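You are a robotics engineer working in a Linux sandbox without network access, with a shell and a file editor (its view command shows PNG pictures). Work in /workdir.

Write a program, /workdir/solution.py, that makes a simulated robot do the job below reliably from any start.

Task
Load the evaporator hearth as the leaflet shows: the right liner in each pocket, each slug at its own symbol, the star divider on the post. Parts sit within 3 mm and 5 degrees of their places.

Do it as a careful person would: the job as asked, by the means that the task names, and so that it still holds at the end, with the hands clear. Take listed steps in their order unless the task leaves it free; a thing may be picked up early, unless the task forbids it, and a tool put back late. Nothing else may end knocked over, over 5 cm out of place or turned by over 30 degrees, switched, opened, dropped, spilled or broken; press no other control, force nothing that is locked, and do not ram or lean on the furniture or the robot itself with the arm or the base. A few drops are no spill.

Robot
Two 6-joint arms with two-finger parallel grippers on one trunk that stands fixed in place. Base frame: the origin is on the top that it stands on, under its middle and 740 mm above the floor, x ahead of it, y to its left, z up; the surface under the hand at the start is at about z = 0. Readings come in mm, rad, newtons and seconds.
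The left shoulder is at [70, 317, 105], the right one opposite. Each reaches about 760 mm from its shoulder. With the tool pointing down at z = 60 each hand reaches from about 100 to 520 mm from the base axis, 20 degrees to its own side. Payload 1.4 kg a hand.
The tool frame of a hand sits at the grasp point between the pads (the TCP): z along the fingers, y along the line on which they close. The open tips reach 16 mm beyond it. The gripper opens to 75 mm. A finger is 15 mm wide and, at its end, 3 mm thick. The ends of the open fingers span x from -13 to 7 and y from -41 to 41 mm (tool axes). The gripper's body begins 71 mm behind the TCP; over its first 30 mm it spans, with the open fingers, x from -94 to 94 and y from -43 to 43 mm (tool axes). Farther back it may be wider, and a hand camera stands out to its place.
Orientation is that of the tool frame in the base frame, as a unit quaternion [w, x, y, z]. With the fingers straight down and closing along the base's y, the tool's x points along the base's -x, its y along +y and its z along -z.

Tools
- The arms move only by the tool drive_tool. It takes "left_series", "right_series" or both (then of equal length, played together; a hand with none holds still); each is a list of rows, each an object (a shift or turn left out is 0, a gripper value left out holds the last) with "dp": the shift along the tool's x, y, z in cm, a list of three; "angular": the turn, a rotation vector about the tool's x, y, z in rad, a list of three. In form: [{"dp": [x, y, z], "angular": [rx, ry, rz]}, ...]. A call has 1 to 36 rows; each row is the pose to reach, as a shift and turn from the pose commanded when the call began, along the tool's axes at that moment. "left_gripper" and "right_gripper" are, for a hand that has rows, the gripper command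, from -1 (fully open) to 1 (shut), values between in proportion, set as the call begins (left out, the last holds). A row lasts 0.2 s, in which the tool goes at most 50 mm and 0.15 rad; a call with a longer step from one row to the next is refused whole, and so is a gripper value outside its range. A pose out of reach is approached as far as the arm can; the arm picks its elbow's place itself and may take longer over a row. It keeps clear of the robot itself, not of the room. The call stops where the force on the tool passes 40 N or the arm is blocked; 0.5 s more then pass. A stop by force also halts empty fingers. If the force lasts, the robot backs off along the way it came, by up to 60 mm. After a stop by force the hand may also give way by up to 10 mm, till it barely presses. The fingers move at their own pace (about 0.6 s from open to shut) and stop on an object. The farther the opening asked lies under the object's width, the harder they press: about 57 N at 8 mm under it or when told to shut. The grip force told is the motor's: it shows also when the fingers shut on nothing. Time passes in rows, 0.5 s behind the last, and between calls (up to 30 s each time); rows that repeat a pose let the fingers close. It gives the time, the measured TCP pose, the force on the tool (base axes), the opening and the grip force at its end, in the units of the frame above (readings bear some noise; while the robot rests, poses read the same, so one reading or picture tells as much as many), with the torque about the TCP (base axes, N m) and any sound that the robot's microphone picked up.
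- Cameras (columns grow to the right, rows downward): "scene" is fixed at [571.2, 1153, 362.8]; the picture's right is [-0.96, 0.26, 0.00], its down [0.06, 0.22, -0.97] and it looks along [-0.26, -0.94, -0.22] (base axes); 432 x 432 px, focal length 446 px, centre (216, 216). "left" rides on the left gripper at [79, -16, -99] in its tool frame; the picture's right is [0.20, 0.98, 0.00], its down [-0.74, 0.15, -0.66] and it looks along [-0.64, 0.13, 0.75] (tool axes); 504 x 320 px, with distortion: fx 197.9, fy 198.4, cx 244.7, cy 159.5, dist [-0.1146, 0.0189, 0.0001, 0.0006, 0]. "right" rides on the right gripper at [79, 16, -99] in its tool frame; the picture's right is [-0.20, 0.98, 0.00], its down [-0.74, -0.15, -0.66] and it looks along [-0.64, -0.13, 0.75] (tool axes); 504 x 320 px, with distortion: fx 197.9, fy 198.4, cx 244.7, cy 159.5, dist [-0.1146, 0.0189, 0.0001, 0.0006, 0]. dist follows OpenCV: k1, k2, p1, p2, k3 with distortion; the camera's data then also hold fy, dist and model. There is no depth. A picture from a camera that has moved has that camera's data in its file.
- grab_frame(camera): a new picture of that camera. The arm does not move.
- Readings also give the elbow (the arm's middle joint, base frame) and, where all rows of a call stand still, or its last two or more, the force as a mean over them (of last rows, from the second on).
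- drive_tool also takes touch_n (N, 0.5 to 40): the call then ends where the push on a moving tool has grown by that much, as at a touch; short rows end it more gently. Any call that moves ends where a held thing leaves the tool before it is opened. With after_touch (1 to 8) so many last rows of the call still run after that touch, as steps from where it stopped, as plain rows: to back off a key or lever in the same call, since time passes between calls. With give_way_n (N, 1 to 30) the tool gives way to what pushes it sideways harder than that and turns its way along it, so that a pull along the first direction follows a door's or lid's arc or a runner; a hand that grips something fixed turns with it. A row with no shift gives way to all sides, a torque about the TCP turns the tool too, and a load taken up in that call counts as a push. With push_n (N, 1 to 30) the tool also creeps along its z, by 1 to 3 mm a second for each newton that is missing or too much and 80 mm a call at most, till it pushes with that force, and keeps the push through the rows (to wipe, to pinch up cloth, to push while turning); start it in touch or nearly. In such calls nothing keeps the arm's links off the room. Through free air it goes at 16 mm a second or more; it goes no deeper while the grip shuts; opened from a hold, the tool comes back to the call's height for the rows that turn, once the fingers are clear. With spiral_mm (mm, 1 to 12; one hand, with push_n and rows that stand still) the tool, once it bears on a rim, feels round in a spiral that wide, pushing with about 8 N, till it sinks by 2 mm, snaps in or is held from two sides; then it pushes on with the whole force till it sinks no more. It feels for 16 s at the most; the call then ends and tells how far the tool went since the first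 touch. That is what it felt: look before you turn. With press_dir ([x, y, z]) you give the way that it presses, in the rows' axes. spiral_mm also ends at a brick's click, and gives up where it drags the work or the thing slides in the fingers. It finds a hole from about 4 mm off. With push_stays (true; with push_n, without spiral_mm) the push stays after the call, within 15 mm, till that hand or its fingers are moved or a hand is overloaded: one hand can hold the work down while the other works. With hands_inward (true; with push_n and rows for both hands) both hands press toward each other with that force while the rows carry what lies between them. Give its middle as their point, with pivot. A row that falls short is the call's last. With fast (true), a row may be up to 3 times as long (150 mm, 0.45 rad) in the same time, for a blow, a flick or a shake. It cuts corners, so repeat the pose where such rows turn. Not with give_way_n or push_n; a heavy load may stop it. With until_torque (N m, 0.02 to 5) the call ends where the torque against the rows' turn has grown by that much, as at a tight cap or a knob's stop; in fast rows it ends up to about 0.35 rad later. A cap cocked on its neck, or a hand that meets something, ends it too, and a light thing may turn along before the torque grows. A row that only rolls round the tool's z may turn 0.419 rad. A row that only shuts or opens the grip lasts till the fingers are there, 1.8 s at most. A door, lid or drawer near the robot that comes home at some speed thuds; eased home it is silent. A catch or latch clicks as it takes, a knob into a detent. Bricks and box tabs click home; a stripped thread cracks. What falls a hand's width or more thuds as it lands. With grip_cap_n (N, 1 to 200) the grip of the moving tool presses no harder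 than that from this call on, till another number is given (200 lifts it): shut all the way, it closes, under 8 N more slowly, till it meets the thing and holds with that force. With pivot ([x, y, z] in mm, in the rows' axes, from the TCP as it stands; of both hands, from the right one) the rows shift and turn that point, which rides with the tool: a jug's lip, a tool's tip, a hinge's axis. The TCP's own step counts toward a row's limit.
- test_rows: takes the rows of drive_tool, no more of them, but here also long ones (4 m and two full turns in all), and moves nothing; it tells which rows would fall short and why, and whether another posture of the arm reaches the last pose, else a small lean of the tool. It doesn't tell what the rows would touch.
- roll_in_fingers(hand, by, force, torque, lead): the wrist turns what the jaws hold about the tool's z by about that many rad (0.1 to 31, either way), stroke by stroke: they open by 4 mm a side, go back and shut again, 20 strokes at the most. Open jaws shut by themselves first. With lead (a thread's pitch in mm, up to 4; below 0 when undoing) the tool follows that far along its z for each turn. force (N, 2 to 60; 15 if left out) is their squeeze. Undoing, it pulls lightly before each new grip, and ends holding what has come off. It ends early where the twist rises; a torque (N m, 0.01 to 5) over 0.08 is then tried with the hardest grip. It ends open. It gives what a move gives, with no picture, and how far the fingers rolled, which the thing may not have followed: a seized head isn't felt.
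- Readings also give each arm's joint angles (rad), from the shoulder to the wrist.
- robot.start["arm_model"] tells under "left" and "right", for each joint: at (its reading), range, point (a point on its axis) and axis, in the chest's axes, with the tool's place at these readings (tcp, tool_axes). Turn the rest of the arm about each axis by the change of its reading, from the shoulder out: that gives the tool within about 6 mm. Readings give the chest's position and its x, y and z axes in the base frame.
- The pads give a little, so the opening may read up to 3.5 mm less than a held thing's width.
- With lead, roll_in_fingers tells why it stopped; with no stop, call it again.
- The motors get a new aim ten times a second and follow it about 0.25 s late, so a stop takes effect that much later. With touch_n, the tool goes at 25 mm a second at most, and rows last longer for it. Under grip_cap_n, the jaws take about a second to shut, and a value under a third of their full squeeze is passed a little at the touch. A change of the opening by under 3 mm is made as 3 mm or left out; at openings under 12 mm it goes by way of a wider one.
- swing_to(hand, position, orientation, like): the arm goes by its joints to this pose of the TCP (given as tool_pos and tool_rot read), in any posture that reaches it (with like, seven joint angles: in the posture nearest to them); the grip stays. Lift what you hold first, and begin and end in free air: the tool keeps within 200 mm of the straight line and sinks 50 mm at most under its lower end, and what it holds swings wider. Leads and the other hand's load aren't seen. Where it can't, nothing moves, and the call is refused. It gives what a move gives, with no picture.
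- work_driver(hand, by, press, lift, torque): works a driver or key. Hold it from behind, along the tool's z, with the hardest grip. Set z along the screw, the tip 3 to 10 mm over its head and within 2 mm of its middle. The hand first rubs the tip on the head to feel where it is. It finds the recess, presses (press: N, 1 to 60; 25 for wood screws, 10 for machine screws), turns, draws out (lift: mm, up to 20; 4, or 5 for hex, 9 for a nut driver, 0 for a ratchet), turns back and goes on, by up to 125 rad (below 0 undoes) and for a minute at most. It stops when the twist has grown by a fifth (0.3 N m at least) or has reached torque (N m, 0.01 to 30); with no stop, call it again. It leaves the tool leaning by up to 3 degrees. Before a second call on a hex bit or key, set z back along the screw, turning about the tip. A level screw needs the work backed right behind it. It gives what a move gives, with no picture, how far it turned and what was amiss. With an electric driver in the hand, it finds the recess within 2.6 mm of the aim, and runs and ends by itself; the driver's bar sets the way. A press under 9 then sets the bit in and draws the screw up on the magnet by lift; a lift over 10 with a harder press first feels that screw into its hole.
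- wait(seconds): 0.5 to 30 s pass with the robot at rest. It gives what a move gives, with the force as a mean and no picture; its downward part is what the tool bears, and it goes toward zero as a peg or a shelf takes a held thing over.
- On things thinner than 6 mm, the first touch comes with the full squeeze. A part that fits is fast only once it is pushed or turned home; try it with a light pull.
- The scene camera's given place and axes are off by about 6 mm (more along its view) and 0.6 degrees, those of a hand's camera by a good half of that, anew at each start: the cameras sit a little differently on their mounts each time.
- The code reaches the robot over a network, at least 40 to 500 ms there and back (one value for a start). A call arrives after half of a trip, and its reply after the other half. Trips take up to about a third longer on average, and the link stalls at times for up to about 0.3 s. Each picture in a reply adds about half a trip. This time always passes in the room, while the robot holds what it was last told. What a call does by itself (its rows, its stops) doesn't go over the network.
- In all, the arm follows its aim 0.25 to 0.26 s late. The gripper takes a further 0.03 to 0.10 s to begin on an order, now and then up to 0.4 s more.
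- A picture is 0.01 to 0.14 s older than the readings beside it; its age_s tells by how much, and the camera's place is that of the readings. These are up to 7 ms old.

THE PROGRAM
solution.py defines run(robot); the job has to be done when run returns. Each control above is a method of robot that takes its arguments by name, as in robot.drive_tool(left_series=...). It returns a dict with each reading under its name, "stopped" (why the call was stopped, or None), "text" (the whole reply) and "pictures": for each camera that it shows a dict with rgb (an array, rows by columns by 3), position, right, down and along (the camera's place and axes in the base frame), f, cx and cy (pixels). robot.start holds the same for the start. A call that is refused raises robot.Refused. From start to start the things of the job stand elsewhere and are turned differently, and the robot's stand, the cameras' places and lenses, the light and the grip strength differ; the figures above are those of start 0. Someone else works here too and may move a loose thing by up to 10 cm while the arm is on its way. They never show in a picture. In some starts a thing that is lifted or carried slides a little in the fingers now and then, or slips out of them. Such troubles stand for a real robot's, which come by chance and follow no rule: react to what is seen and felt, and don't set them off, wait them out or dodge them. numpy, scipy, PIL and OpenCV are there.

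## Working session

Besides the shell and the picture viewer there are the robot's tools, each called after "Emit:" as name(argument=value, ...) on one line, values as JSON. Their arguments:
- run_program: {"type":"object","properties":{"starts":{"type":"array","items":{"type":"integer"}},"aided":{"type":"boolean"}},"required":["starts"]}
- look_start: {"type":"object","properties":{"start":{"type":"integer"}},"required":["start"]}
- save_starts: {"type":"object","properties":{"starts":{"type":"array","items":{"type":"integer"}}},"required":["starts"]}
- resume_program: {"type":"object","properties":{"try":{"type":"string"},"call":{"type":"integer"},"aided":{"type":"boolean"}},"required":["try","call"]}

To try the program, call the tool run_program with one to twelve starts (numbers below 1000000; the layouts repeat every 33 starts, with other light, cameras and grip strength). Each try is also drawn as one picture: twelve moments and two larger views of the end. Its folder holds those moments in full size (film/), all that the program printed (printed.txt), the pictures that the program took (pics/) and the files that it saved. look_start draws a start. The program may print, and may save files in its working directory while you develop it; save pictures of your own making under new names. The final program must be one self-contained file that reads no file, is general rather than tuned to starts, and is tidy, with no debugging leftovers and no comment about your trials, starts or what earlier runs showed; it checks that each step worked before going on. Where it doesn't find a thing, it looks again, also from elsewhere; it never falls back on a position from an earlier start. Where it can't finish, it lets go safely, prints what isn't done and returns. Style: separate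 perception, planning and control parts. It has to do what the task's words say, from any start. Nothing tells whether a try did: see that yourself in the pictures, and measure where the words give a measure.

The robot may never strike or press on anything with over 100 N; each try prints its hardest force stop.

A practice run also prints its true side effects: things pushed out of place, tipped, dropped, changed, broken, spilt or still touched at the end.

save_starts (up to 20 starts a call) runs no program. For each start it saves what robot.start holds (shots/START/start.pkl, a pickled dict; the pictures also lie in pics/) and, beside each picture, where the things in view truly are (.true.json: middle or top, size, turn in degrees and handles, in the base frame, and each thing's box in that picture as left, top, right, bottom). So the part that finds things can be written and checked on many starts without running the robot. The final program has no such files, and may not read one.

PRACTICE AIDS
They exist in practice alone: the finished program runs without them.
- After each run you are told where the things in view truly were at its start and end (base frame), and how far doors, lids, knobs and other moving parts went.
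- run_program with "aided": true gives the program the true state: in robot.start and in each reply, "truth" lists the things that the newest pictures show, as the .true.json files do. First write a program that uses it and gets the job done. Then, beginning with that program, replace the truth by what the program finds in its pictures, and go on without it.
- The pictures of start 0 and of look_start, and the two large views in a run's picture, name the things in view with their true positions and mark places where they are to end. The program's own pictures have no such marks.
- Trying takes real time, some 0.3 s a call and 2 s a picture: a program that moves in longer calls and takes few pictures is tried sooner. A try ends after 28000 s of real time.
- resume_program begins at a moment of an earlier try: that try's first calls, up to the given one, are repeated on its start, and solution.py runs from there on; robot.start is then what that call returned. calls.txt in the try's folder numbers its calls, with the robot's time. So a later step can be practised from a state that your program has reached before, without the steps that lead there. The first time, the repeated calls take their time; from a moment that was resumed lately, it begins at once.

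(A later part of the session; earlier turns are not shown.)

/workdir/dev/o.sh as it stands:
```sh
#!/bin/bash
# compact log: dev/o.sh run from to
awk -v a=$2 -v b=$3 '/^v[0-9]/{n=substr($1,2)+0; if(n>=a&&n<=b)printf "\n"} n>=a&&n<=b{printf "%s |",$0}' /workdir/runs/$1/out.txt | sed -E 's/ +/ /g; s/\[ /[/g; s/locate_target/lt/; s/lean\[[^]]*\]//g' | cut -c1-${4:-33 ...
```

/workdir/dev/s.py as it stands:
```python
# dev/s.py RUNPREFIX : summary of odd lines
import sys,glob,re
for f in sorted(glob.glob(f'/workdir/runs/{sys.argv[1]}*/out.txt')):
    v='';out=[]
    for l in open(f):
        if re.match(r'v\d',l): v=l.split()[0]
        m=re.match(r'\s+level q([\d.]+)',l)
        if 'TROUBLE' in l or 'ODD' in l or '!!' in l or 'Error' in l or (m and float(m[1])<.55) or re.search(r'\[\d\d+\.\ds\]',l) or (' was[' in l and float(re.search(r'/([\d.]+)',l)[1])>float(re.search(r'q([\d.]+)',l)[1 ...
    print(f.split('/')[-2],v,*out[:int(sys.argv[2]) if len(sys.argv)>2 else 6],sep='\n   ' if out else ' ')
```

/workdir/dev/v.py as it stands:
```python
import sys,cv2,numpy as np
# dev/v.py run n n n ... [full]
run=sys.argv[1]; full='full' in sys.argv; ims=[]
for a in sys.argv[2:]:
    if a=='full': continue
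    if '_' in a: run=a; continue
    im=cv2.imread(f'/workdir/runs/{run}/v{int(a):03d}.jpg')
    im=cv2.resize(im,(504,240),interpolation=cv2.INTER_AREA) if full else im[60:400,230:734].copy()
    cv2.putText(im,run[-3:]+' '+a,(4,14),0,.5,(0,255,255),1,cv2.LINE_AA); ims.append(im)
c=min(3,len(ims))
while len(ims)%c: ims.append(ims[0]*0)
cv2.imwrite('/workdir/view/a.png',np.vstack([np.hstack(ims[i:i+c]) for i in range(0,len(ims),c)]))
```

Emit:
run_program(starts=[210,211,212,213,214,215,216,217,218,219,220,221])

```text
start 210: the program ran to its end; ended at 689 s after 388 calls; force stops 0; side effects: none; picture: runs/025_start210/film.png
truly, at the start (base frame, mm): molybdenum liner middle [523.0, 326.0, 16.0], turned -136.0 degrees; gold slug middle [188.0, -39.0, 16.0], turned -101.0 degrees; graphite liner middle [525.0, 425.0, 16.0], turned -136.0 degrees; titanium slug middle [173.0, 47.0, 16.0], turned -137.0 degrees; alumina liner middle [424.0, 328.0, 16.0], turned -136.0 degrees; germanium slug middle [260.0, 62.0, 16.0], turned -119.0 degrees; graphite liner middle [473.0, 278.0, 16.0], turned -136.0 degrees; molybdenum liner middle [474.0, 377.0, 16.0], turned -136.0 degrees; copper slug middle [209.0, 98.0, 16.0], turned -146.0 degrees; graphite liner middle [573.0, 375.0, 16.0], turned -136.0 degrees; star divider middle [374.0, -223.0, 23.0], turned 18.0 degrees; liner tray middle [499.0, 352.0, 6.0], turned -136.0 degrees; leaflet middle [557.0, 58.0, 133.0], turned -128.0 degrees; slug tray middle [199.0, 29.0, 6.0], turned -126.0 degrees
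truly, at the end (base frame, mm): molybdenum liner middle [331.0, 235.0, 53.0], turned -148.0 degrees; gold slug middle [330.0, 235.0, 57.0], turned -39.0 degrees; graphite liner middle [317.0, 184.0, 53.0], turned 179.0 degrees; titanium slug middle [317.0, 185.0, 57.0], turned -89.0 degrees; alumina liner middle [354.0, 148.0, 53.0], turned -166.0 degrees; germanium slug middle [354.0, 148.0, 57.0], turned -88.0 degrees; graphite liner middle [404.0, 161.0, 53.0], turned -151.0 degrees; aluminium slug middle [405.0, 161.0, 57.0], turned -67.0 degrees; molybdenum liner middle [418.0, 212.0, 53.0], turned -165.0 degrees; copper slug middle [419.0, 212.0, 57.0], turned -100.0 degrees; graphite liner middle [381.0, 248.0, 53.0], turned -149.0 degrees; silica slug middle [381.0, 248.0, 57.0], turned -61.0 degrees; star divider middle [368.0, 198.0, 79.0], turned 105.0 degrees; glove box middle [-60.0, -647.0, 35.0], turned -131.0 degrees
The hearth is loaded.

start 211: the program ran to its end; ended at 620 s after 341 calls; force stops 0; side effects: none; picture: runs/025_start211/film.png
truly, at the start (base frame, mm): molybdenum liner middle [559.0, 405.0, 16.0], turned -125.0 degrees; gold slug middle [163.0, 23.0, 16.0], turned -120.0 degrees; graphite liner middle [542.0, 502.0, 16.0], turned -125.0 degrees; titanium slug middle [178.0, 110.0, 16.0], turned -156.0 degrees; alumina liner middle [462.0, 387.0, 16.0], turned -125.0 degrees; germanium slug middle [264.0, 95.0, 16.0], turned -138.0 degrees; graphite liner middle [519.0, 347.0, 16.0], turned -125.0 degrees; aluminium slug middle [127.0, 74.0, 16.0], turned -147.0 degrees; molybdenum liner middle [502.0, 445.0, 16.0], turned -125.0 degrees; copper slug middle [228.0, 146.0, 16.0], turned -165.0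 degrees; graphite liner middle [599.0, 462.0, 16.0], turned -125.0 degrees; silica slug middle [213.0, 59.0, 16.0], turned -129.0 degrees; star divider middle [313.0, -112.0, 23.0], turned -64.0 degrees; leaflet middle [625.0, 26.0, 133.0], turned -135.0 degrees; slug tray middle [196.0, 84.0, 6.0], turned -145.0 degrees; liner tray middle [530.0, 425.0, 6.0], turned -125.0 degrees
truly, at the end (base frame, mm): molybdenum liner middle [331.0, 235.0, 53.0], turned -154.0 degrees; gold slug middle [330.0, 235.0, 57.0], turned -59.0 degrees; graphite liner middle [318.0, 184.0, 53.0], turned -164.0 degrees; titanium slug middle [318.0, 184.0, 57.0], turned -124.0 degrees; alumina liner middle [354.0, 148.0, 53.0], turned -166.0 degrees; germanium slug middle [354.0, 148.0, 57.0], turned -119.0 degrees; graphite liner middle [404.0, 161.0, 53.0], turned -154.0 degrees; aluminium slug middle [404.0, 162.0, 57.0], turned -99.0 degrees; molybdenum liner middle [418.0, 211.0, 53.0], turned -153.0 degrees; copper slug middle [418.0, 211.0, 57.0], turned -132.0 degrees; graphite liner middle [381.0, 248.0, 53.0], turned -154.0 degrees; silica slug middle [381.0, 249.0, 57.0], turned -81.0 degrees; star divider middle [368.0, 198.0, 79.0], turned -15.0 degrees; glove box middle [-60.0, -647.0, 35.0], turned -131.0 degrees
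The hearth is loaded.

start 212: the program ran to its end; ended at 620 s after 376 calls; force stops 0; side effects: none; picture: runs/025_start212/film.png
truly, at the start (base frame, mm): molybdenum liner middle [539.0, 379.0, 16.0], turned -161.0 degrees; gold slug middle [123.0, 36.0, 16.0], turned -119.0 degrees; graphite liner middle [581.0, 468.0, 16.0], turned -161.0 degrees; titanium slug middle [136.0, 123.0, 16.0], turned -155.0 degrees; alumina liner middle [449.0, 422.0, 16.0], turned -161.0 degrees; germanium slug middle [223.0, 110.0, 16.0], turned -137.0 degrees; graphite liner middle [472.0, 356.0, 16.0], turned -161.0 degrees; aluminium slug middle [86.0, 86.0, 16.0], turned -146.0 degrees; molybdenum liner middle [515.0, 445.0, 16.0], turned -161.0 degrees; copper slug middle [186.0, 160.0, 16.0], turned -164.0 degrees; graphite liner middle [605.0, 402.0, 16.0], turned -161.0 degrees; silica slug middle [173.0, 73.0, 16.0], turned -128.0 degrees; star divider middle [271.0, -196.0, 23.0], turned -11.0 degrees; liner tray middle [527.0, 412.0, 6.0], turned -161.0 degrees; leaflet middle [583.0, 49.0, 133.0], turned -135.0 degrees; slug tray middle [155.0, 98.0, 6.0], turned -144.0 degrees
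truly, at the end (base frame, mm): molybdenum liner middle [331.0, 235.0, 53.0], turned -175.0 degrees; gold slug middle [331.0, 235.0, 57.0], turned -57.0 degrees; graphite liner middle [317.0, 185.0, 53.0], turned 156.0 degrees; titanium slug middle [317.0, 184.0, 57.0], turned -111.0 degrees; alumina liner middle [355.0, 148.0, 53.0], turned 170.0 degrees; germanium slug middle [355.0, 148.0, 57.0], turned -119.0 degrees; graphite liner middle [404.0, 161.0, 53.0], turned 171.0 degrees; aluminium slug middle [404.0, 162.0, 57.0], turned -90.0 degrees; molybdenum liner middle [418.0, 212.0, 53.0], turned 169.0 degrees; copper slug middle [418.0, 212.0, 57.0], turned -133.0 degrees; graphite liner middle [381.0, 248.0, 53.0], turned -174.0 degrees; silica slug middle [381.0, 248.0, 57.0], turned -73.0 degrees; star divider middle [368.0, 198.0, 79.0], turned 105.0 degrees; glove box middle [-60.0, -647.0, 35.0], turned -131.0 degrees
Trouble: the alumina isn't where it was
The hearth is loaded.

start 213: the program ran to its end; ended at 615 s after 358 calls; force stops 0; side effects: none; picture: runs/025_start213/film.png
truly, at the start (base frame, mm): molybdenum liner middle [435.0, 406.0, 16.0], turned -169.0 degrees; gold slug middle [144.0, 36.0, 16.0], turned -92.0 degrees; graphite liner middle [491.0, 488.0, 16.0], turned -169.0 degrees; titanium slug middle [117.0, 119.0, 16.0], turned -128.0 degrees; alumina liner middle [353.0, 462.0, 16.0], turned -169.0 degrees; germanium slug middle [200.0, 147.0, 16.0], turned -110.0 degrees; graphite liner middle [367.0, 393.0, 16.0], turned -169.0 degrees; aluminium slug middle [89.0, 64.0, 16.0], turned -119.0 degrees; molybdenum liner middle [422.0, 475.0, 16.0], turned -169.0 degrees; copper slug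 middle [145.0, 175.0, 16.0], turned -137.0 degrees; graphite liner middle [504.0, 419.0, 16.0], turned -169.0 degrees; silica slug middle [172.0, 91.0, 16.0], turned -101.0 degrees; star divider middle [282.0, -97.0, 23.0], turned 85.0 degrees; liner tray middle [429.0, 441.0, 6.0], turned -169.0 degrees; leaflet middle [580.0, 62.0, 133.0], turned -137.0 degrees; slug tray middle [144.0, 105.0, 6.0], turned -117.0 degrees
truly, at the end (base frame, mm): molybdenum liner middle [418.0, 212.0, 53.0], turned 162.0 degrees; gold slug middle [330.0, 235.0, 57.0], turned -35.0 degrees; graphite liner middle [381.0, 249.0, 53.0], turned 162.0 degrees; titanium slug middle [317.0, 185.0, 57.0], turned -87.0 degrees; alumina liner middle [355.0, 148.0, 53.0], turned 133.0 degrees; germanium slug middle [355.0, 148.0, 57.0], turned -95.0 degrees; graphite liner middle [404.0, 161.0, 53.0], turned 165.0 degrees; aluminium slug middle [403.0, 161.0, 57.0], turned -30.0 degrees; molybdenum liner middle [331.0, 235.0, 53.0], turned 145.0 degrees; copper slug middle [418.0, 211.0, 57.0], turned -152.0 degrees; graphite liner middle [317.0, 184.0, 53.0], turned 144.0 degrees; silica slug middle [381.0, 249.0, 57.0], turned -41.0 degrees; star divider middle [368.0, 198.0, 79.0], turned 105.0 degrees; glove box middle [-60.0, -647.0, 35.0], turned -131.0 degrees; liner tray middle [429.0, 440.0, 6.0], turned -169.0 degrees
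Trouble: the graphite isn't where it was
The hearth is loaded.

start 214: the program ran to its end; ended at 620 s after 349 calls; force stops 0; side effects: none; picture: runs/025_start214/film.png
truly, at the start (base frame, mm): molybdenum liner middle [517.0, 357.0, 16.0], turned -133.0 degrees; gold slug middle [148.0, 46.0, 16.0], turned -95.0 degrees; graphite liner middle [514.0, 456.0, 16.0], turned -133.0 degrees; titanium slug middle [126.0, 131.0, 16.0], turned -131.0 degrees; alumina liner middle [418.0, 353.0, 16.0], turned -133.0 degrees; germanium slug middle [211.0, 153.0, 16.0], turned -113.0 degrees; graphite liner middle [469.0, 306.0, 16.0], turned -133.0 degrees; aluminium slug middle [95.0, 78.0, 16.0], turned -122.0 degrees; molybdenum liner middle [466.0, 404.0, 16.0], turned -133.0 degrees; copper slug middle [158.0, 185.0, 16.0], turned -140.0 degrees; graphite liner middle [565.0, 408.0, 16.0], turned -133.0 degrees; silica slug middle [180.0, 100.0, 16.0], turned -104.0 degrees; star divider middle [262.0, -165.0, 23.0], turned 20.0 degrees; liner tray middle [492.0, 381.0, 6.0], turned -133.0 degrees; slug tray middle [153.0, 115.0, 6.0], turned -120.0 degrees; leaflet middle [655.0, 20.0, 133.0], turned -132.0 degrees
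truly, at the end (base frame, mm): molybdenum liner middle [331.0, 235.0, 53.0], turned -150.0 degrees; gold slug middle [331.0, 235.0, 57.0], turned -38.0 degrees; graphite liner middle [317.0, 184.0, 53.0], turned 177.0 degrees; titanium slug middle [318.0, 184.0, 57.0], turned -58.0 degrees; alumina liner middle [354.0, 148.0, 53.0], turned -166.0 degrees; germanium slug middle [354.0, 148.0, 57.0], turned -101.0 degrees; graphite liner middle [405.0, 161.0, 53.0], turned -150.0 degrees; aluminium slug middle [404.0, 161.0, 57.0], turned -123.0 degrees; molybdenum liner middle [418.0, 212.0, 53.0], turned -165.0 degrees; copper slug middle [418.0, 211.0, 57.0], turned -54.0 degrees; graphite liner middle [381.0, 248.0, 53.0], turned -150.0 degrees; silica slug middle [381.0, 249.0, 57.0], turned -48.0 degrees; star divider middle [368.0, 198.0, 79.0], turned 45.0 degrees; glove box middle [-60.0, -647.0, 35.0], turned -131.0 degrees
The hearth is loaded.

start 215: the program ran to its end; ended at 812 s after 386 calls; force stops 0; side effects: none; picture: runs/025_start215/film.png
truly, at the start (base frame, mm): molybdenum liner middle [527.0, 288.0, 16.0], turned -135.0 degrees; gold slug middle [149.0, -140.0, 16.0], turned -121.0 degrees; graphite liner middle [527.0, 387.0, 16.0], turned -135.0 degrees; titanium slug middle [166.0, -54.0, 16.0], turned -157.0 degrees; alumina liner middle [428.0, 289.0, 16.0], turned -135.0 degrees; germanium slug middle [252.0, -72.0, 16.0], turned -139.0 degrees; graphite liner middle [477.0, 239.0, 16.0], turned -135.0 degrees; aluminium slug middle [114.0, -88.0, 16.0], turned -148.0 degrees; molybdenum liner middle [477.0, 338.0, 16.0], turned -135.0 degrees; copper slug middle [218.0, -20.0, 16.0], turned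 -166.0 degrees; graphite liner middle [576.0, 338.0, 16.0], turned -135.0 degrees; silica slug middle [200.0, -106.0, 16.0], turned -130.0 degrees; star divider middle [276.0, -254.0, 23.0], turned -132.0 degrees; liner tray middle [502.0, 313.0, 6.0], turned -135.0 degrees; slug tray middle [183.0, -80.0, 6.0], turned -146.0 degrees; leaflet middle [556.0, -51.0, 133.0], turned -133.0 degrees
truly, at the end (base frame, mm): molybdenum liner middle [260.0, 163.0, 53.0], turned -167.0 degrees; gold slug middle [261.0, 163.0, 57.0], turned -77.0 degrees; graphite liner middle [247.0, 114.0, 53.0], turned 179.0 degrees; titanium slug middle [246.0, 114.0, 57.0], turned -132.0 degrees; alumina liner middle [283.0, 77.0, 53.0], turned 178.0 degrees; germanium slug middle [284.0, 77.0, 57.0], turned -126.0 degrees; graphite liner middle [333.0, 90.0, 53.0], turned -166.0 degrees; aluminium slug middle [333.0, 90.0, 57.0], turned -103.0 degrees; molybdenum liner middle [348.0, 141.0, 53.0], turned -166.0 degrees; copper slug middle [348.0, 141.0, 57.0], turned -138.0 degrees; graphite liner middle [310.0, 178.0, 53.0], turned -166.0 degrees; silica slug middle [310.0, 178.0, 57.0], turned -91.0 degrees; star divider middle [297.0, 127.0, 79.0], turned -75.0 degrees; glove box middle [-131.0, -718.0, 35.0], turned -131.0 degrees
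The hearth is loaded.

start 216: the program ran to its end; ended at 684 s after 364 calls; force stops 0; side effects: none; picture: runs/025_start216/film.png
truly, at the start (base frame, mm): gold slug middle [188.0, -9.0, 16.0], turned -105.0 degrees; graphite liner middle [456.0, 499.0, 16.0], turned -103.0 degrees; titanium slug middle [180.0, 78.0, 16.0], turned -141.0 degrees; alumina liner middle [425.0, 363.0, 16.0], turned -103.0 degrees; germanium slug middle [267.0, 87.0, 16.0], turned -123.0 degrees; graphite liner middle [493.0, 347.0, 16.0], turned -103.0 degrees; aluminium slug middle [140.0, 30.0, 16.0], turned -132.0 degrees; molybdenum liner middle [441.0, 431.0, 16.0], turned -103.0 degrees; copper slug middle [219.0, 126.0, 16.0], turned -150.0 degrees; graphite liner middle [524.0, 484.0, 16.0], turned -103.0 degrees; silica slug middle [228.0, 39.0, 16.0], turned -114.0 degrees; star divider middle [277.0, -236.0, 23.0], turned -44.0 degrees; liner tray middle [475.0, 423.0, 6.0], turned -103.0 degrees; slug tray middle [204.0, 58.0, 6.0], turned -130.0 degrees; leaflet middle [546.0, -17.0, 133.0], turned -132.0 degrees
truly, at the end (base frame, mm): molybdenum liner middle [331.0, 235.0, 53.0], turned -133.0 degrees; gold slug middle [331.0, 235.0, 57.0], turned -47.0 degrees; graphite liner middle [317.0, 184.0, 53.0], turned -145.0 degrees; titanium slug middle [317.0, 184.0, 57.0], turned -95.0 degrees; alumina liner middle [354.0, 148.0, 53.0], turned -147.0 degrees; germanium slug middle [354.0, 148.0, 57.0], turned -108.0 degrees; graphite liner middle [404.0, 161.0, 53.0], turned -135.0 degrees; aluminium slug middle [405.0, 161.0, 57.0], turned -87.0 degrees; molybdenum liner middle [418.0, 212.0, 53.0], turned -132.0 degrees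; copper slug middle [418.0, 211.0, 57.0], turned -117.0 degrees; graphite liner middle [382.0, 248.0, 53.0], turned -132.0 degrees; silica slug middle [382.0, 248.0, 57.0], turned -69.0 degrees; star divider middle [368.0, 198.0, 79.0], turned 45.0 degrees; glove box middle [-60.0, -647.0, 35.0], turned -131.0 degrees
The hearth is loaded.

start 217: the program ran to its end; ended at 613 s after 359 calls; force stops 0; side effects: none; picture: runs/025_start217/film.png
truly, at the start (base frame, mm): molybdenum liner middle [314.0, 546.0, 16.0], turned -87.0 degrees; gold slug middle [181.0, 5.0, 16.0], turned -91.0 degrees; graphite liner middle [241.0, 613.0, 16.0], turned -87.0 degrees; titanium slug middle [152.0, 88.0, 16.0], turned -127.0 degrees; alumina liner middle [247.0, 473.0, 16.0], turned -87.0 degrees; germanium slug middle [235.0, 117.0, 16.0], turned -109.0 degrees; graphite liner middle [317.0, 476.0, 16.0], turned -87.0 degrees; aluminium slug middle [125.0, 32.0, 16.0], turned -118.0 degrees; molybdenum liner middle [244.0, 543.0, 16.0], turned -87.0 degrees; copper slug middle [179.0, 144.0, 16.0], turned -136.0 degrees; graphite liner middle [310.0, 616.0, 16.0], turned -87.0 degrees; silica slug middle [208.0, 61.0, 16.0], turned -100.0 degrees; star divider middle [479.0, -32.0, 23.0], turned -70.0 degrees; liner tray middle [279.0, 544.0, 6.0], turned -87.0 degrees; glove box middle [515.0, -600.0, 35.0], turned -86.0 degrees; leaflet middle [498.0, 337.0, 133.0], turned -92.0 degrees
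truly, at the end (base frame, mm): molybdenum liner middle [168.0, 300.0, 53.0], turned -73.0 degrees; gold slug middle [168.0, 299.0, 57.0], turned -80.0 degrees; graphite liner middle [194.0, 256.0, 53.0], turned 149.0 degrees; titanium slug middle [194.0, 255.0, 57.0], turned -28.0 degrees; alumina liner middle [246.0, 255.0, 53.0], turned -117.0 degrees; germanium slug middle [246.0, 255.0, 57.0], turned -101.0 degrees; graphite liner middle [272.0, 300.0, 53.0], turned -120.0 degrees; aluminium slug middle [272.0, 300.0, 57.0], turned -62.0 degrees; molybdenum liner middle [246.0, 346.0, 53.0], turned -121.0 degrees; copper slug middle [246.0, 346.0, 57.0], turned -64.0 degrees; graphite liner middle [194.0, 345.0, 53.0], turned -76.0 degrees; silica slug middle [193.0, 345.0, 57.0], turned 30.0 degrees; star divider middle [220.0, 300.0, 79.0], turned -90.0 degrees; liner tray middle [279.0, 544.0, 6.0], turned -87.0 degrees
Trouble: the left arm has no free way
The hearth is loaded.

start 218: the program ran to its end; ended at 566 s after 343 calls; force stops 0; side effects: none; picture: runs/025_start218/film.png
truly, at the start (base frame, mm): molybdenum liner middle [457.0, 420.0, 16.0], turned -151.0 degrees; gold slug middle [119.0, 31.0, 16.0], turned -109.0 degrees; graphite liner middle [484.0, 515.0, 16.0], turned -151.0 degrees; titanium slug middle [117.0, 119.0, 16.0], turned -145.0 degrees; alumina liner middle [362.0, 447.0, 16.0], turned -151.0 degrees; germanium slug middle [204.0, 121.0, 16.0], turned -127.0 degrees; graphite liner middle [396.0, 386.0, 16.0], turned -151.0 degrees; aluminium slug middle [74.0, 74.0, 16.0], turned -136.0 degrees; molybdenum liner middle [423.0, 481.0, 16.0], turned -151.0 degrees; copper slug middle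 [160.0, 164.0, 16.0], turned -154.0 degrees; graphite liner middle [518.0, 454.0, 16.0], turned -151.0 degrees; silica slug middle [162.0, 76.0, 16.0], turned -118.0 degrees; star divider middle [186.0, -135.0, 23.0], turned 3.0 degrees; liner tray middle [440.0, 451.0, 6.0], turned -151.0 degrees; slug tray middle [139.0, 98.0, 6.0], turned -134.0 degrees; leaflet middle [631.0, 21.0, 133.0], turned -137.0 degrees
truly, at the end (base frame, mm): molybdenum liner middle [331.0, 235.0, 53.0], turned -179.0 degrees; gold slug middle [331.0, 234.0, 57.0], turned -63.0 degrees; graphite liner middle [318.0, 185.0, 53.0], turned 166.0 degrees; titanium slug middle [318.0, 184.0, 57.0], turned -97.0 degrees; alumina liner middle [354.0, 148.0, 53.0], turned 151.0 degrees; germanium slug middle [354.0, 148.0, 57.0], turned -110.0 degrees; graphite liner middle [405.0, 161.0, 53.0], turned -179.0 degrees; aluminium slug middle [405.0, 161.0, 57.0], turned -43.0 degrees; molybdenum liner middle [418.0, 211.0, 53.0], turned 164.0 degrees; copper slug middle [418.0, 211.0, 57.0], turned -59.0 degrees; graphite liner middle [381.0, 248.0, 53.0], turned -178.0 degrees; silica slug middle [381.0, 248.0, 57.0], turned -56.0 degrees; star divider middle [368.0, 198.0, 79.0], turned 45.0 degrees; glove box middle [-60.0, -647.0, 35.0], turned -131.0 degrees; liner tray middle [440.0, 451.0, 6.0], turned -151.0 degrees
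The hearth is loaded.

start 219: the program ran to its end; ended at 598 s after 364 calls; force stops 0; side effects: none; picture: runs/025_start219/film.png
truly, at the start (base frame, mm): molybdenum liner middle [523.0, 375.0, 16.0], turned -147.0 degrees; gold slug middle [221.0, -46.0, 16.0], turned -94.0 degrees; graphite liner middle [544.0, 472.0, 16.0], turned -147.0 degrees; alumina liner middle [426.0, 396.0, 16.0], turned -147.0 degrees; graphite liner middle [464.0, 337.0, 16.0], turned -147.0 degrees; aluminium slug middle [166.0, -16.0, 16.0], turned -121.0 degrees; molybdenum liner middle [485.0, 434.0, 16.0], turned -147.0 degrees; copper slug middle [226.0, 92.0, 16.0], turned -139.0 degrees; graphite liner middle [582.0, 413.0, 16.0], turned -147.0 degrees; silica slug middle [250.0, 8.0, 16.0], turned -103.0 degrees; star divider middle [314.0, -219.0, 23.0], turned 125.0 degrees; liner tray middle [504.0, 404.0, 6.0], turned -147.0 degrees; leaflet middle [577.0, 32.0, 133.0], turned -139.0 degrees; slug tray middle [223.0, 23.0, 6.0], turned -119.0 degrees
truly, at the end (base frame, mm): molybdenum liner middle [331.0, 235.0, 53.0], turned -174.0 degrees; gold slug middle [331.0, 235.0, 57.0], turned -47.0 degrees; graphite liner middle [317.0, 185.0, 53.0], turned 164.0 degrees; titanium slug middle [317.0, 184.0, 57.0], turned -102.0 degrees; alumina liner middle [354.0, 148.0, 53.0], turned 164.0 degrees; germanium slug middle [354.0, 148.0, 57.0], turned -96.0 degrees; graphite liner middle [405.0, 161.0, 53.0], turned -177.0 degrees; aluminium slug middle [405.0, 161.0, 57.0], turned -73.0 degrees; molybdenum liner middle [418.0, 211.0, 53.0], turned -177.0 degrees; copper slug middle [418.0, 211.0, 57.0], turned -108.0 degrees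; graphite liner middle [382.0, 248.0, 53.0], turned -160.0 degrees; silica slug middle [382.0, 248.0, 57.0], turned -57.0 degrees; star divider middle [368.0, 198.0, 79.0], turned -135.0 degrees; glove box middle [-60.0, -647.0, 35.0], turned -131.0 degrees
The hearth is loaded.

start 220: the program ran to its end; ended at 639 s after 357 calls; force stops 0; side effects: none; picture: runs/025_start220/film.png
truly, at the start (base frame, mm): molybdenum liner middle [547.0, 401.0, 16.0], turned -127.0 degrees; gold slug middle [127.0, 35.0, 16.0], turned -121.0 degrees; graphite liner middle [534.0, 499.0, 16.0], turned -127.0 degrees; titanium slug middle [144.0, 121.0, 16.0], turned -157.0 degrees; alumina liner middle [449.0, 388.0, 16.0], turned -127.0 degrees; germanium slug middle [230.0, 105.0, 16.0], turned -139.0 degrees; graphite liner middle [505.0, 346.0, 16.0], turned -127.0 degrees; aluminium slug middle [92.0, 86.0, 16.0], turned -148.0 degrees; molybdenum liner middle [492.0, 444.0, 16.0], turned -127.0 degrees; copper slug middle [195.0, 156.0, 16.0], turned -166.0 degrees; graphite liner middle [590.0, 457.0, 16.0], turned -127.0 degrees; silica slug middle [178.0, 70.0, 16.0], turned -130.0 degrees; star divider middle [250.0, -84.0, 23.0], turned -135.0 degrees; liner tray middle [520.0, 423.0, 6.0], turned -127.0 degrees; slug tray middle [161.0, 95.0, 6.0], turned -146.0 degrees; leaflet middle [617.0, 35.0, 133.0], turned -135.0 degrees
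truly, at the end (base frame, mm): molybdenum liner middle [331.0, 235.0, 53.0], turned -155.0 degrees; gold slug middle [331.0, 235.0, 57.0], turned -73.0 degrees; graphite liner middle [318.0, 184.0, 53.0], turned -168.0 degrees; titanium slug middle [318.0, 185.0, 57.0], turned -110.0 degrees; alumina liner middle [354.0, 147.0, 53.0], turned -166.0 degrees; germanium slug middle [355.0, 147.0, 57.0], turned -121.0 degrees; graphite liner middle [404.0, 161.0, 53.0], turned -156.0 degrees; aluminium slug middle [405.0, 161.0, 57.0], turned -40.0 degrees; molybdenum liner middle [418.0, 211.0, 53.0], turned -155.0 degrees; copper slug middle [418.0, 212.0, 57.0], turned -88.0 degrees; graphite liner middle [381.0, 248.0, 53.0], turned -156.0 degrees; silica slug middle [382.0, 248.0, 57.0], turned -82.0 degrees; star divider middle [368.0, 198.0, 79.0], turned -75.0 degrees; glove box middle [-60.0, -647.0, 35.0], turned -131.0 degrees
Trouble: the left arm was stopped: stopped in row 1 (left hand): the held thing left the tool; the commanded pose is now the measured one
Trouble: the left arm was stopped: stopped in row 5 (left hand): the held thing left the tool; the commanded pose is now the measured one
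The hearth is loaded.

start 221: the program ran to its end; ended at 700 s after 361 calls; force stops 0; side effects: none; picture: runs/025_start221/film.png
truly, at the start (base frame, mm): molybdenum liner middle [462.0, 430.0, 16.0], turned -131.0 degrees; gold slug middle [145.0, 7.0, 16.0], turned -115.0 degrees; graphite liner middle [454.0, 529.0, 16.0], turned -131.0 degrees; titanium slug middle [152.0, 95.0, 16.0], turned -151.0 degrees; alumina liner middle [363.0, 422.0, 16.0], turned -131.0 degrees; germanium slug middle [239.0, 88.0, 16.0], turned -133.0 degrees; graphite liner middle [416.0, 377.0, 16.0], turned -131.0 degrees; aluminium slug middle [104.0, 55.0, 16.0], turned -142.0 degrees; molybdenum liner middle [408.0, 476.0, 16.0], turned -131.0 degrees; copper slug middle [199.0, 135.0, 16.0], turned -160.0 degrees; graphite liner middle [507.0, 483.0, 16.0], turned -131.0 degrees; silica slug middle [192.0, 48.0, 16.0], turned -124.0 degrees; star divider middle [268.0, -196.0, 23.0], turned -137.0 degrees; liner tray middle [435.0, 453.0, 6.0], turned -131.0 degrees; leaflet middle [608.0, 42.0, 133.0], turned -117.0 degrees; slug tray middle [172.0, 71.0, 6.0], turned -140.0 degrees
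truly, at the end (base frame, mm): molybdenum liner middle [331.0, 235.0, 53.0], turned -162.0 degrees; gold slug middle [332.0, 235.0, 57.0], turned -54.0 degrees; graphite liner middle [318.0, 185.0, 53.0], turned 168.0 degrees; titanium slug middle [318.0, 185.0, 57.0], turned -107.0 degrees; alumina liner middle [354.0, 148.0, 53.0], turned -175.0 degrees; germanium slug middle [354.0, 147.0, 57.0], turned -117.0 degrees; graphite liner middle [405.0, 161.0, 53.0], turned -167.0 degrees; aluminium slug middle [405.0, 161.0, 57.0], turned -80.0 degrees; molybdenum liner middle [418.0, 212.0, 53.0], turned -174.0 degrees; copper slug middle [418.0, 212.0, 57.0], turned -128.0 degrees; graphite liner middle [381.0, 248.0, 53.0], turned -162.0 degrees; silica slug middle [381.0, 248.0, 57.0], turned -77.0 degrees; star divider middle [368.0, 198.0, 79.0], turned -15.0 degrees; glove box middle [-60.0, -647.0, 35.0], turned -131.0 degrees
The hearth is loaded.
```

```bash
cd /workdir; python3 dev/s.py 025 9 | grep -v '!!' | cut -c1-150
```

```text
025_start210 v107
025_start211 v97
025_start212
   v105
   v23 TROUBLE the alumina isn't where it was
   v23 TROUBLE the left arm can't reach along a straight line
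   v23 TROUBLE the left arm can't reach along a straight line
025_start213
   v107
   v2 TROUBLE the graphite isn't where it was
025_start214
   v100
   v33 fix_held q0.45/0.51/0.51 top[2. 0.5 6.6] was[2.1 0.6 8.4] rot[-0. -0. -0.]
025_start215
   v105
   v33 fix_held q0.44/0.50/0.51 top[ 0.4 -1.1 6.2] was[ 0.6 -1.1 8. ] rot[-0. 0. -0.]
025_start216 v104
025_start217
   v104
   v94 TROUBLE the left arm has no free way
   v94 TROUBLE the left arm can't reach along a straight line
   v94 TROUBLE the left arm can't reach along a straight line
   v94 TROUBLE the left arm can't reach along a straight line
   v94 TROUBLE the left arm can't reach along a straight line
   v94 TROUBLE the left arm can't reach along a straight line
025_start218
   v99
   v74 fix_held q0.44/0.53/0.53 top[-4.7 1.3 10.9] was[-5.6 1.3 8.8] rot[0. 0. 0.]
025_start219 v103
025_start220
   v104
   v25 TROUBLE the left arm was stopped: stopped in row 1 (left hand): the held thing left the tool; the commanded pose is now the measured one
   v29 TROUBLE the left arm was stopped: stopped in row 5 (left hand): the held thing left the tool; the commanded pose is now the measured one
   v34 fix_held q0.55/0.65/0.65 top[-0.3 -0.1 9.3] was[-0.4 -0.2 7.9] rot[-0. 0. -0.]
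   v101 fix_held q0.19/0.26/0.34 top[-0.9 0. 6. ] was[-0.9 -0.1 2.1] rot[-0.2 -0.2 -2.3]
025_start221 v104
```

```bash
cd /workdir && dev/o.sh 024_start208 40 45 230; dev/o.sh 024_start203 26 27 260; dev/o.sh 024_start200 90 93 200; head -5 runs/024_start200/out.txt
```

```text
v40 t266 scan/look_at [391.5 268.8 195.1] tilt 12 roll -0 open 75.1 F [0.1 0.4 -2.2] | level q0.92 s0.59 d[-1.1 1.9]  rise 0.1 | stock [('molybdenum', 550, 257)] |
v41 t271 pick/locate [546.3 258.3 69.2] tilt 14 roll -0 open 60.3 F [-0.9 0.3 1.4] | level q0.31 s0.06 None | cup [0.59, 0.59, 0.51] [-2.8 2.9] 0.0 |
v42 t275 pick/locate [543.6 261.6 47.7] tilt 14 roll -0 open 57.4 F [10.2 -1.8 1.8] | level q0.00 s0.00 None | cup [0.56] [1.1 0.5] 0.0 |
v43 t285 pick/locate [545.3 261.4 28.6] tilt 14 roll -0 open 37.4 F [2.9 -0.6 -0.3] | level q0.36 s0.02 None | cup [0.49] [1.2 -0.3] 0.0 |
v44 t291 place/locate_seat [326.6 240.7 111.1] tilt 14 roll 5 open 37.4 F [3.5 0. 1.8] | fix_held q0.66/0.67/0.67 | level q0.79 s0.76 d[1.6 -5.8]  rise -1.2 |
v45 t294 place/locate_seat [328.3 234.4 91.2] tilt 14 roll 6 open 37.4 F [-0.1 0.4 0.6] | fix_held q0.63/0.63/0.63 | level q0.78 s0.73 d[-0. -0.2]  rise -1.1 | step 2.0 6.6 | step 1.3 6.7 | step 0.6 3.4 |


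v26 t223 scan/look_at [348.3 289. 189.7] tilt 17 roll -1 open 75.0 F [4.6 -0.7 1.8] | level q0.86 s0.83 d[-0.9 0.1]  rise 5.9 | stock [('molybdenum', 556, 322), ('molybdenum', 533, 388), ('alumina', 459, 339)] |
v27 t228 pick/locate [457.5 338.8 70.9] tilt 5 roll -0 open 58.1 F [-4.5 -0.5 -1. ] | level q0.70 s0.67 d[0.3 2.6]  rise 0.8 | cup [0.73, 0.73, 0.37] [-1.3 -5.5] 0.0 |


v90 t618 inspect/look_at [393.5 182.8 129.9] tilt 6 roll -33 open 75.1 F [-6.5 3.8 -3.1] | level q0.86 s0.76 d[1.4 -3. ]  rise 1.8 | seating Cu [0.37, 0.78] |
v91 t625 scan/look_at [206.2 -60.8 190.1] tilt 17 roll -1 open 75.1 F [-2.8 6.5 -3.9] | level q0.00 s0.00 None | level q0.87 s1.00 d[-0.4 -0.6]  rise -0.9 |
v92 t632 pick/locate [225.9 -100.9 85.2] tilt 5 roll 0 open 45.1 F [0.3 -0.4 2.1] | level q0.82 s1.00 d[-0.5 0.1]  rise -0.3 |
v93 t636 pick/locate [232.7 -97.8 70.2] tilt 6 roll -0 open 45.1 F [2.7 -10. 2.3] | level q0.80 s0.95 d[0.2 -0.4]  rise -1.4 |

    level q0.88 s1.00 d[-0.8  2.7] lean[0.3 0.2] rise 0.8 
    tray liner 0.95 [457.9 456.1]
    tray slug 0.72 [149.9 116.1]
    star [(0.37, 561, 490), (0.38, 115, 451), (0.6, 219, -103), (0.72, 219, -107)]
v0 t43 read_hearth/look_at [364.2 199.8 178.2] tilt 12 roll -1 open 75.1 F [-5.6  0.2 -4. ]
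```

```bash
cd /workdir && dev/o.sh 025_start217 91 104 250; dev/o.sh 025_start220 98 104 420; python3 dev/v.py 025_start217 94 95 100 025_start220 100 101 102
```

```text
v91 t525 scan/look_at [389.4 2.7 184.4] tilt 23 roll 0 open 75.0 F [-6.8 5.8 -6.4] | level q0.86 s1.00 d[-4.4 0.6]  rise -7.3 | plan_grasp [2.5s] |
v92 t533 pick/locate [473.7 -42. 83.1] tilt 22 roll 0 open 44.0 F [-4.7 3.5 -1.9] | level q0.85 s0.95 d[-0.9 -0. ]  rise -7.6 |
v93 t536 pick/locate [477.5 -35.9 68.5] tilt 23 roll -1 open 44.0 F [9.9 -9. 2.7] | level q0.83 s0.92 d[0.2 0.5]  rise -8.7 |
v94 t542 pick/locate [477. -36.2 44.4] tilt 23 roll -1 open 23.5 F [-8.2 4.9 -0.7] | level q0.83 s0.90 d[-0.8 0.3]  rise -7.7 | plan_path None [2.8s] | TROUBLE the left arm has no free way | TROUBLE the left arm can't reach along a straight line | TR
v95 t557 place/locate_seat [178.9 71.4 86.9] tilt 21 roll -22 open 23.5 F [-0.3 -1.2 0.5] | fix_held q0.54/0.54/0.54 top[-5.6 -0.1 2.2] was[-5.5 -0. 1.7] rot[-0.5 -1. -0.4] | level q0.84 s0.51 d[-0.4 -4.4]  rise -7.6 |
v96 t560 place/locate_seat [177.6 67.4 62.1] tilt 20 roll -22 open 23.5 F [1.4 1.3 0.5] | fix_held q0.63/0.63/0.63 top[-5.9 -0.1 2.7] was[-5.6 -0.1 2.2] rot[0.2 -0.1 0.1] | level q0.83 s0.59 d[-1.8 -0.7]  rise -7.6 | release divider [-0.7 4.1 -0.4] 1
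v97 t573 scan/look_at [146.8 78.1 196.4] tilt 12 roll 40 open 75.0 F [-1.1 3.6 -4.2] | level q0.85 s0.88 d[0.5 2.5]  rise -5.8 | level q0.86 s1.00 d[0.3 -0.1]  rise -5.7 |
v98 t579 pick/locate [177.4 64.9 92.5] tilt 6 roll -0 open 44.0 F [-1.3 0.3 0.6] | level q0.82 s1.00 d[-0.2 0.2]  rise -2.8 |
v99 t582 pick/locate [176.7 64. 74.4] tilt 6 roll 0 open 44.0 F [0.6 0.6 3.4] | level q0.79 s0.99 d[-0.7 -0.4]  rise -2.8 |
v100 t586 pick/locate [176.6 63.8 52. ] tilt 6 roll 0 open 23.3 F [0.8 1.2 1.9] | level q0.79 s0.93 d[0.1 -0.4]  rise -3.0 |
v101 t592 place/locate_seat [222.2 298.4 143.7] tilt 5 roll -38 open 23.3 F [3.9 -2.1 -0.6] | fix_held q0.57/0.57/0.57 top[-1.9 0. 1.8] was[-2. 0. 2.] rot[-0.1 -0.1 -0. ] | level q0.75 s0.54 d[0.5 -0. ]  rise -1.0 |
v102 t594 place/locate_seat [221.9 298.9 126.5] tilt 6 roll -38 open 23.3 F [1.7 -2.3 0.9] | fix_held q0.60/0.60/0.60 top[-1.8 0. 1.7] was[-1.9 0. 1.8] rot[-0.1 0.1 -0. ] | level q0.73 s0.52 d[0.6 -0.2]  rise -1.2 | step 0.7 6.8 | step 0.7 2.6 |
v103 t596 place/locate_seat [223.3 299.1 122.1] tilt 5 roll -38 open 23.3 F [0.1 -0.9 0.1] | fix_held q0.61/0.61/0.61 top[-1.8 0. 1.7] was[-1.8 0. 1.7] rot[0.1 -0.2 0.1] | level q0.75 s0.57 d[-0.4 0.1]  rise -1.0 | step 1.0 2.8 | step 0.6 -1.0 | step
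v104 t606 work_on/inspect [222.3 298.7 139.5] tilt 6 roll -37 open 34.3 F [-1.6 -0.4 -3.8] | level q0.81 s0.86 d[0. -0.1]  rise -1.1 | seating divider [0.73] |


v98 t602 pick/locate [246.1 -87.8 84.1] tilt 5 roll -0 open 45.1 F [-3.4 7.6 -1.9] | level q0.81 s0.94 d[0.5 -1.8]  rise -2.9 |
v99 t605 pick/locate [243.1 -89. 70.9] tilt 6 roll 0 open 45.1 F [2.2 -2.4 -1.6] | level q0.79 s0.93 d[-0. -0.4]  rise -3.9 |
v100 t610 pick/locate [241.9 -89.7 47.4] tilt 6 roll 0 open 23.3 F [-0.4 3.9 2.6] | level q0.81 s0.86 d[-0.7 0.2]  rise -3.3 |
v101 t618 place/locate_seat [364.8 198.2 142. ] tilt 5 roll 14 open 23.3 F [-6.3 1.5 -6. ] | fix_held q0.19/0.26/0.34 top[-0.9 0. 6. ] was[-0.9 -0.1 2.1] rot[-0.2 -0.2 -2.3] | level q0.80 s0.48 d[3.4 1.7]  rise -0.1 |
v102 t620 place/locate_seat [367.5 196.5 128.8] tilt 5 roll 12 open 23.3 F [0.6 -0.5 0.1] | fix_held q0.55/0.55/0.55 top[-0.8 0.1 5.7] was[-0.9 0. 6. ] rot[0.1 0.1 0. ] | level q0.83 s0.48 d[-0.4 -1.7]  rise -0.0 | step 1.9 5.2 | step 0.4 3.4 |
v103 t622 place/locate_seat [367.4 194.2 127.1] tilt 5 roll 12 open 23.3 F [6.4 -1.1 0.4] | fix_held q0.58/0.58/0.58 top[-0.8 0.1 5.7] was[-0.8 0.1 5.7] rot[-0. -0. 0.] | level q0.88 s0.48 d[-0.2 0. ]  rise -0.7 | step 0.5 2.7 | step 0.9 -3.4 | release divider [0.4 0.4 0.5] 1.0 |
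v104 t632 work_on/inspect [367.2 195. 144.5] tilt 6 roll 12 open 34.3 F [-5.7 2.9 -3.2] | level q0.83 s0.78 d[-0.4 0.5]  rise -0.1 | seating divider [0.76] |
```

View /workdir/view/a.png

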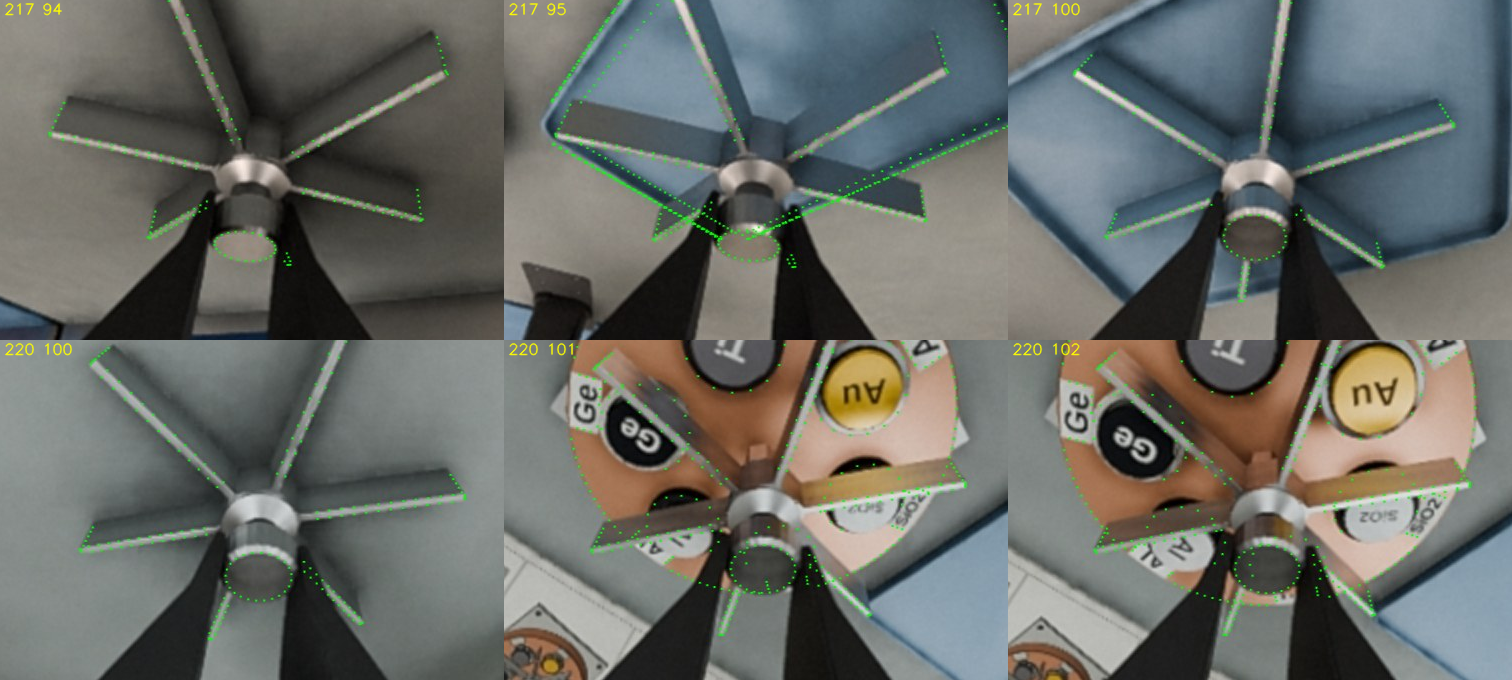

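```bash
cd /workdir && dev/o.sh 024_start198 96 101 400; grep -c "scan/look" runs/024_start198/out.txt; grep "^v" runs/024_start198/out.txt | awk '{print $3}' | uniq -c | awk '{printf "%s%s ",$1,substr($2,1,3)}'; python3 dev/v.py 024_start198 96 97 98 99 100 101
```

```text
v96 t560 pick/locate [314.2 177.8 82.9] tilt 9 roll 19 open 29.1 F [0.1 0.5 2.3] | level q0.68 s0.76 d[-0. -0.4]  rise -0.6 |
v97 t566 place/locate_seat [159.7 96.1 76.1] tilt -10 roll 3 open 29.1 F [-0.5 0. 2.1] | fix_held q0.24/0.36/0.72 top[-1.9 -0.4 15.2] was[0.6 -1. 8.1] rot[0. 17.2 -0. ] | level q0.83 s0.82 d[-1.7 0.8]  rise 0.8 |
v98 t571 place/locate_seat [155.8 102. 59. ] tilt 7 roll 3 open 29.1 F [1.6 -3.7 0.7] | fix_held q0.73/0.73/0.73 | level q0.82 s0.79 d[1.8 -2.3]  rise -2.4 | release Ti [0.7 -1.2 1.1] 1.0 |
v99 t582 scan/look_at [146. 127. 194.8] tilt 12 roll -1 open 74.9 F [-0.4 -0.1 -2.7] | level q0.83 s0.86 d[2.7 0. ]  rise -3.5 | stock [('Ti', 159, 94)] |
v100 t587 pick/locate [159.1 95. 76.8] tilt 6 roll -0 open 51.5 F [1.3 -1. 2.2] | level q0.83 s0.73 d[-3.6 -0.2]  rise -2.1 | cup [0.69, 0.69, 0.39] [1.1 0.6] 0.0 |
v101 t590 pick/locate [156.1 95.6 51.4] tilt 6 roll 0 open 51.5 F [1.9 0.8 2.5] | level q0.82 s0.73 d[-0.7 -0.2]  rise -2.0 | cup [0.71] [0.3 0.4] 0.0 |

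7
1rea 1sca 3pic 3pla 1wor 1pic 1sca 3pic 3pla 1wor 3pic 3pla 1wor 3pic 3pla 1wor 3pic 3pla 1wor 3pic 3pla 1wor 1sca 3pic 3pla 1wor 3pic 3pla 1wor 3pic 3pla 1wor 2ins 3pic 3pla 1wor 3pic 3pla 1wor 3pic 3pla 1wor 3ins 3pic 2pla 1sca 3pic 3pla 1wor 2ins 1sca 1rel 1sca 3pic 2pla 1sca 3pic 3pla 1wor 
```

View /workdir/view/a.png

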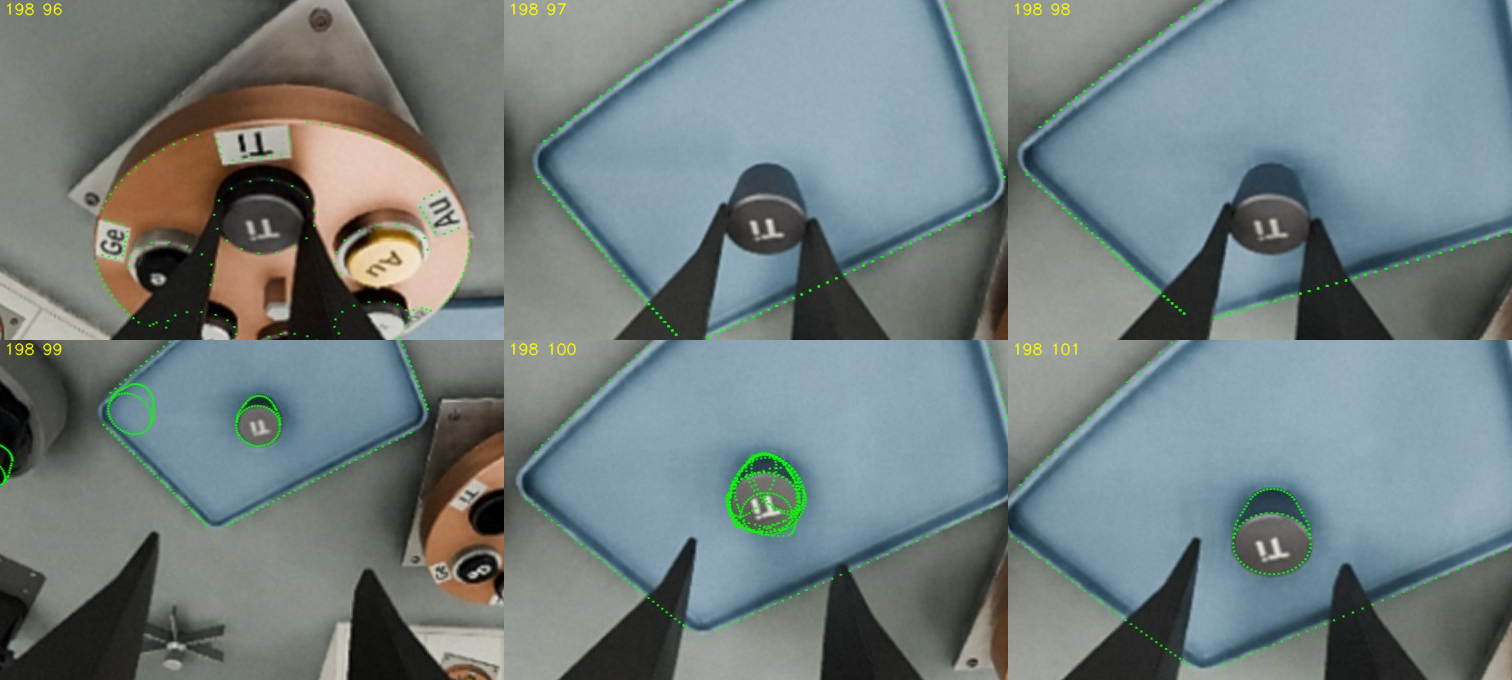

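```bash
cd /workdir && dev/o.sh 024_start198 90 93 400 | cut -c60-; python3 dev/v.py 024_start198 90 91 92 93; grep -h "seating" runs/02[45]*/out.txt | python3 -c "
import sys,collections,numpy as np
D=collections.defaultdict(list)
for l in sys.stdin:
    w=l.split(None,2); s=eval(w[2]); D[w[1]].append(s)
for k,v in D.items(): print(k,np.percentile([s[0] for s in v if len(s)==1],[0,5,25,50,100]).round(2),[s for s in v if len(s)>2], sum(len(s)==2 for s in v))
"
```

```text
open 40.3 F [0.2 -0.6 -4.1] | level q0.82 s0.78 d[0.3 -1.1]  rise 0.2 | seating Ge [0.75] | seating Ti [0.34] | seating Au [0.66] | seating Al [0.85] | seating Cu [0.71] | seating SiO2 [0.9] |
2 open 74.9 F [-7.4 3.7 -4.5] | level q0.80 s0.76 d[1.8 -1.4]  rise 1.2 | seating Ti [0.34, 0.63] | seating Au [0.66, 0.86] |
 open 74.9 F [7. -2.2 3.5] | level q0.86 s0.72 d[-1.4 3.9]  rise 0.2 | seating Ti [0.28, 0.34, 0.63] |
1 open 74.9 F [-7.7 3.4 -3.6] | level q0.85 s0.73 d[-0. -2.5]  rise 1.5 | seating Ti [0.28, 0.32, 0.34, 0.63] | seating Ti [0.28, 0.32, 0.34, 0.63] | astray 0.41 [26. 45. 63.3] 0.35 |

graphite [0.   0.65 0.71 0.74 0.82] [[0.56, 0.6, 0.7], [0.0, 0.61, 0.66]] 10
alumina [0.65 0.76 0.82 0.83 0.89] [] 1
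molybdenum [0.14 0.6  0.65 0.7  0.85] [[0.54, 0.64, 0.72], [0.56, 0.62, 0.74], [0.5, 0.65, 0.67], [0.47, 0.62, 0.68], [0.57, 0.62, 0.68], [0.55, 0.63, 0.65], [0.6, 0.64, 0.7], [0.48, 0.58, 0.69]] 24
Ge [0.34 0.69 0.74 0.76 0.79] [] 2
Ti [0.   0.33 0.77 0.83 0.93] [[0.28, 0.34, 0.63], [0.28, 0.32, 0.34, 0.63], [0.28, 0.32, 0.34, 0.63]] 7
Au [0.38 0.56 0.68 0.79 0.9 ] [[0.44, 0.65, 0.79], [0.38, 0.41, 0.77], [0.42, 0.62, 0.8], [0.41, 0.54, 0.83], [0.39, 0.56, 0.81], [0.4, 0.64, 0.79], [0.4, 0.65, 0.82], [0.39, 0.62, 0.75], [0.41, 0.56, 0.74], [0.42, 0.62, 0.79]] 12
Al [0.44 0.71 0.8  0.84 0.93] [] 2
Cu [0.07 0.32 0.38 0.71 0.83] [[0.23, 0.33, 0.63], [0.23, 0.33, 0.63, 0.66]] 19
SiO2 [0.86 0.87 0.9  0.92 0.94] [] 0
divider [0.66 0.68 0.71 0.74 0.85] [] 0
```

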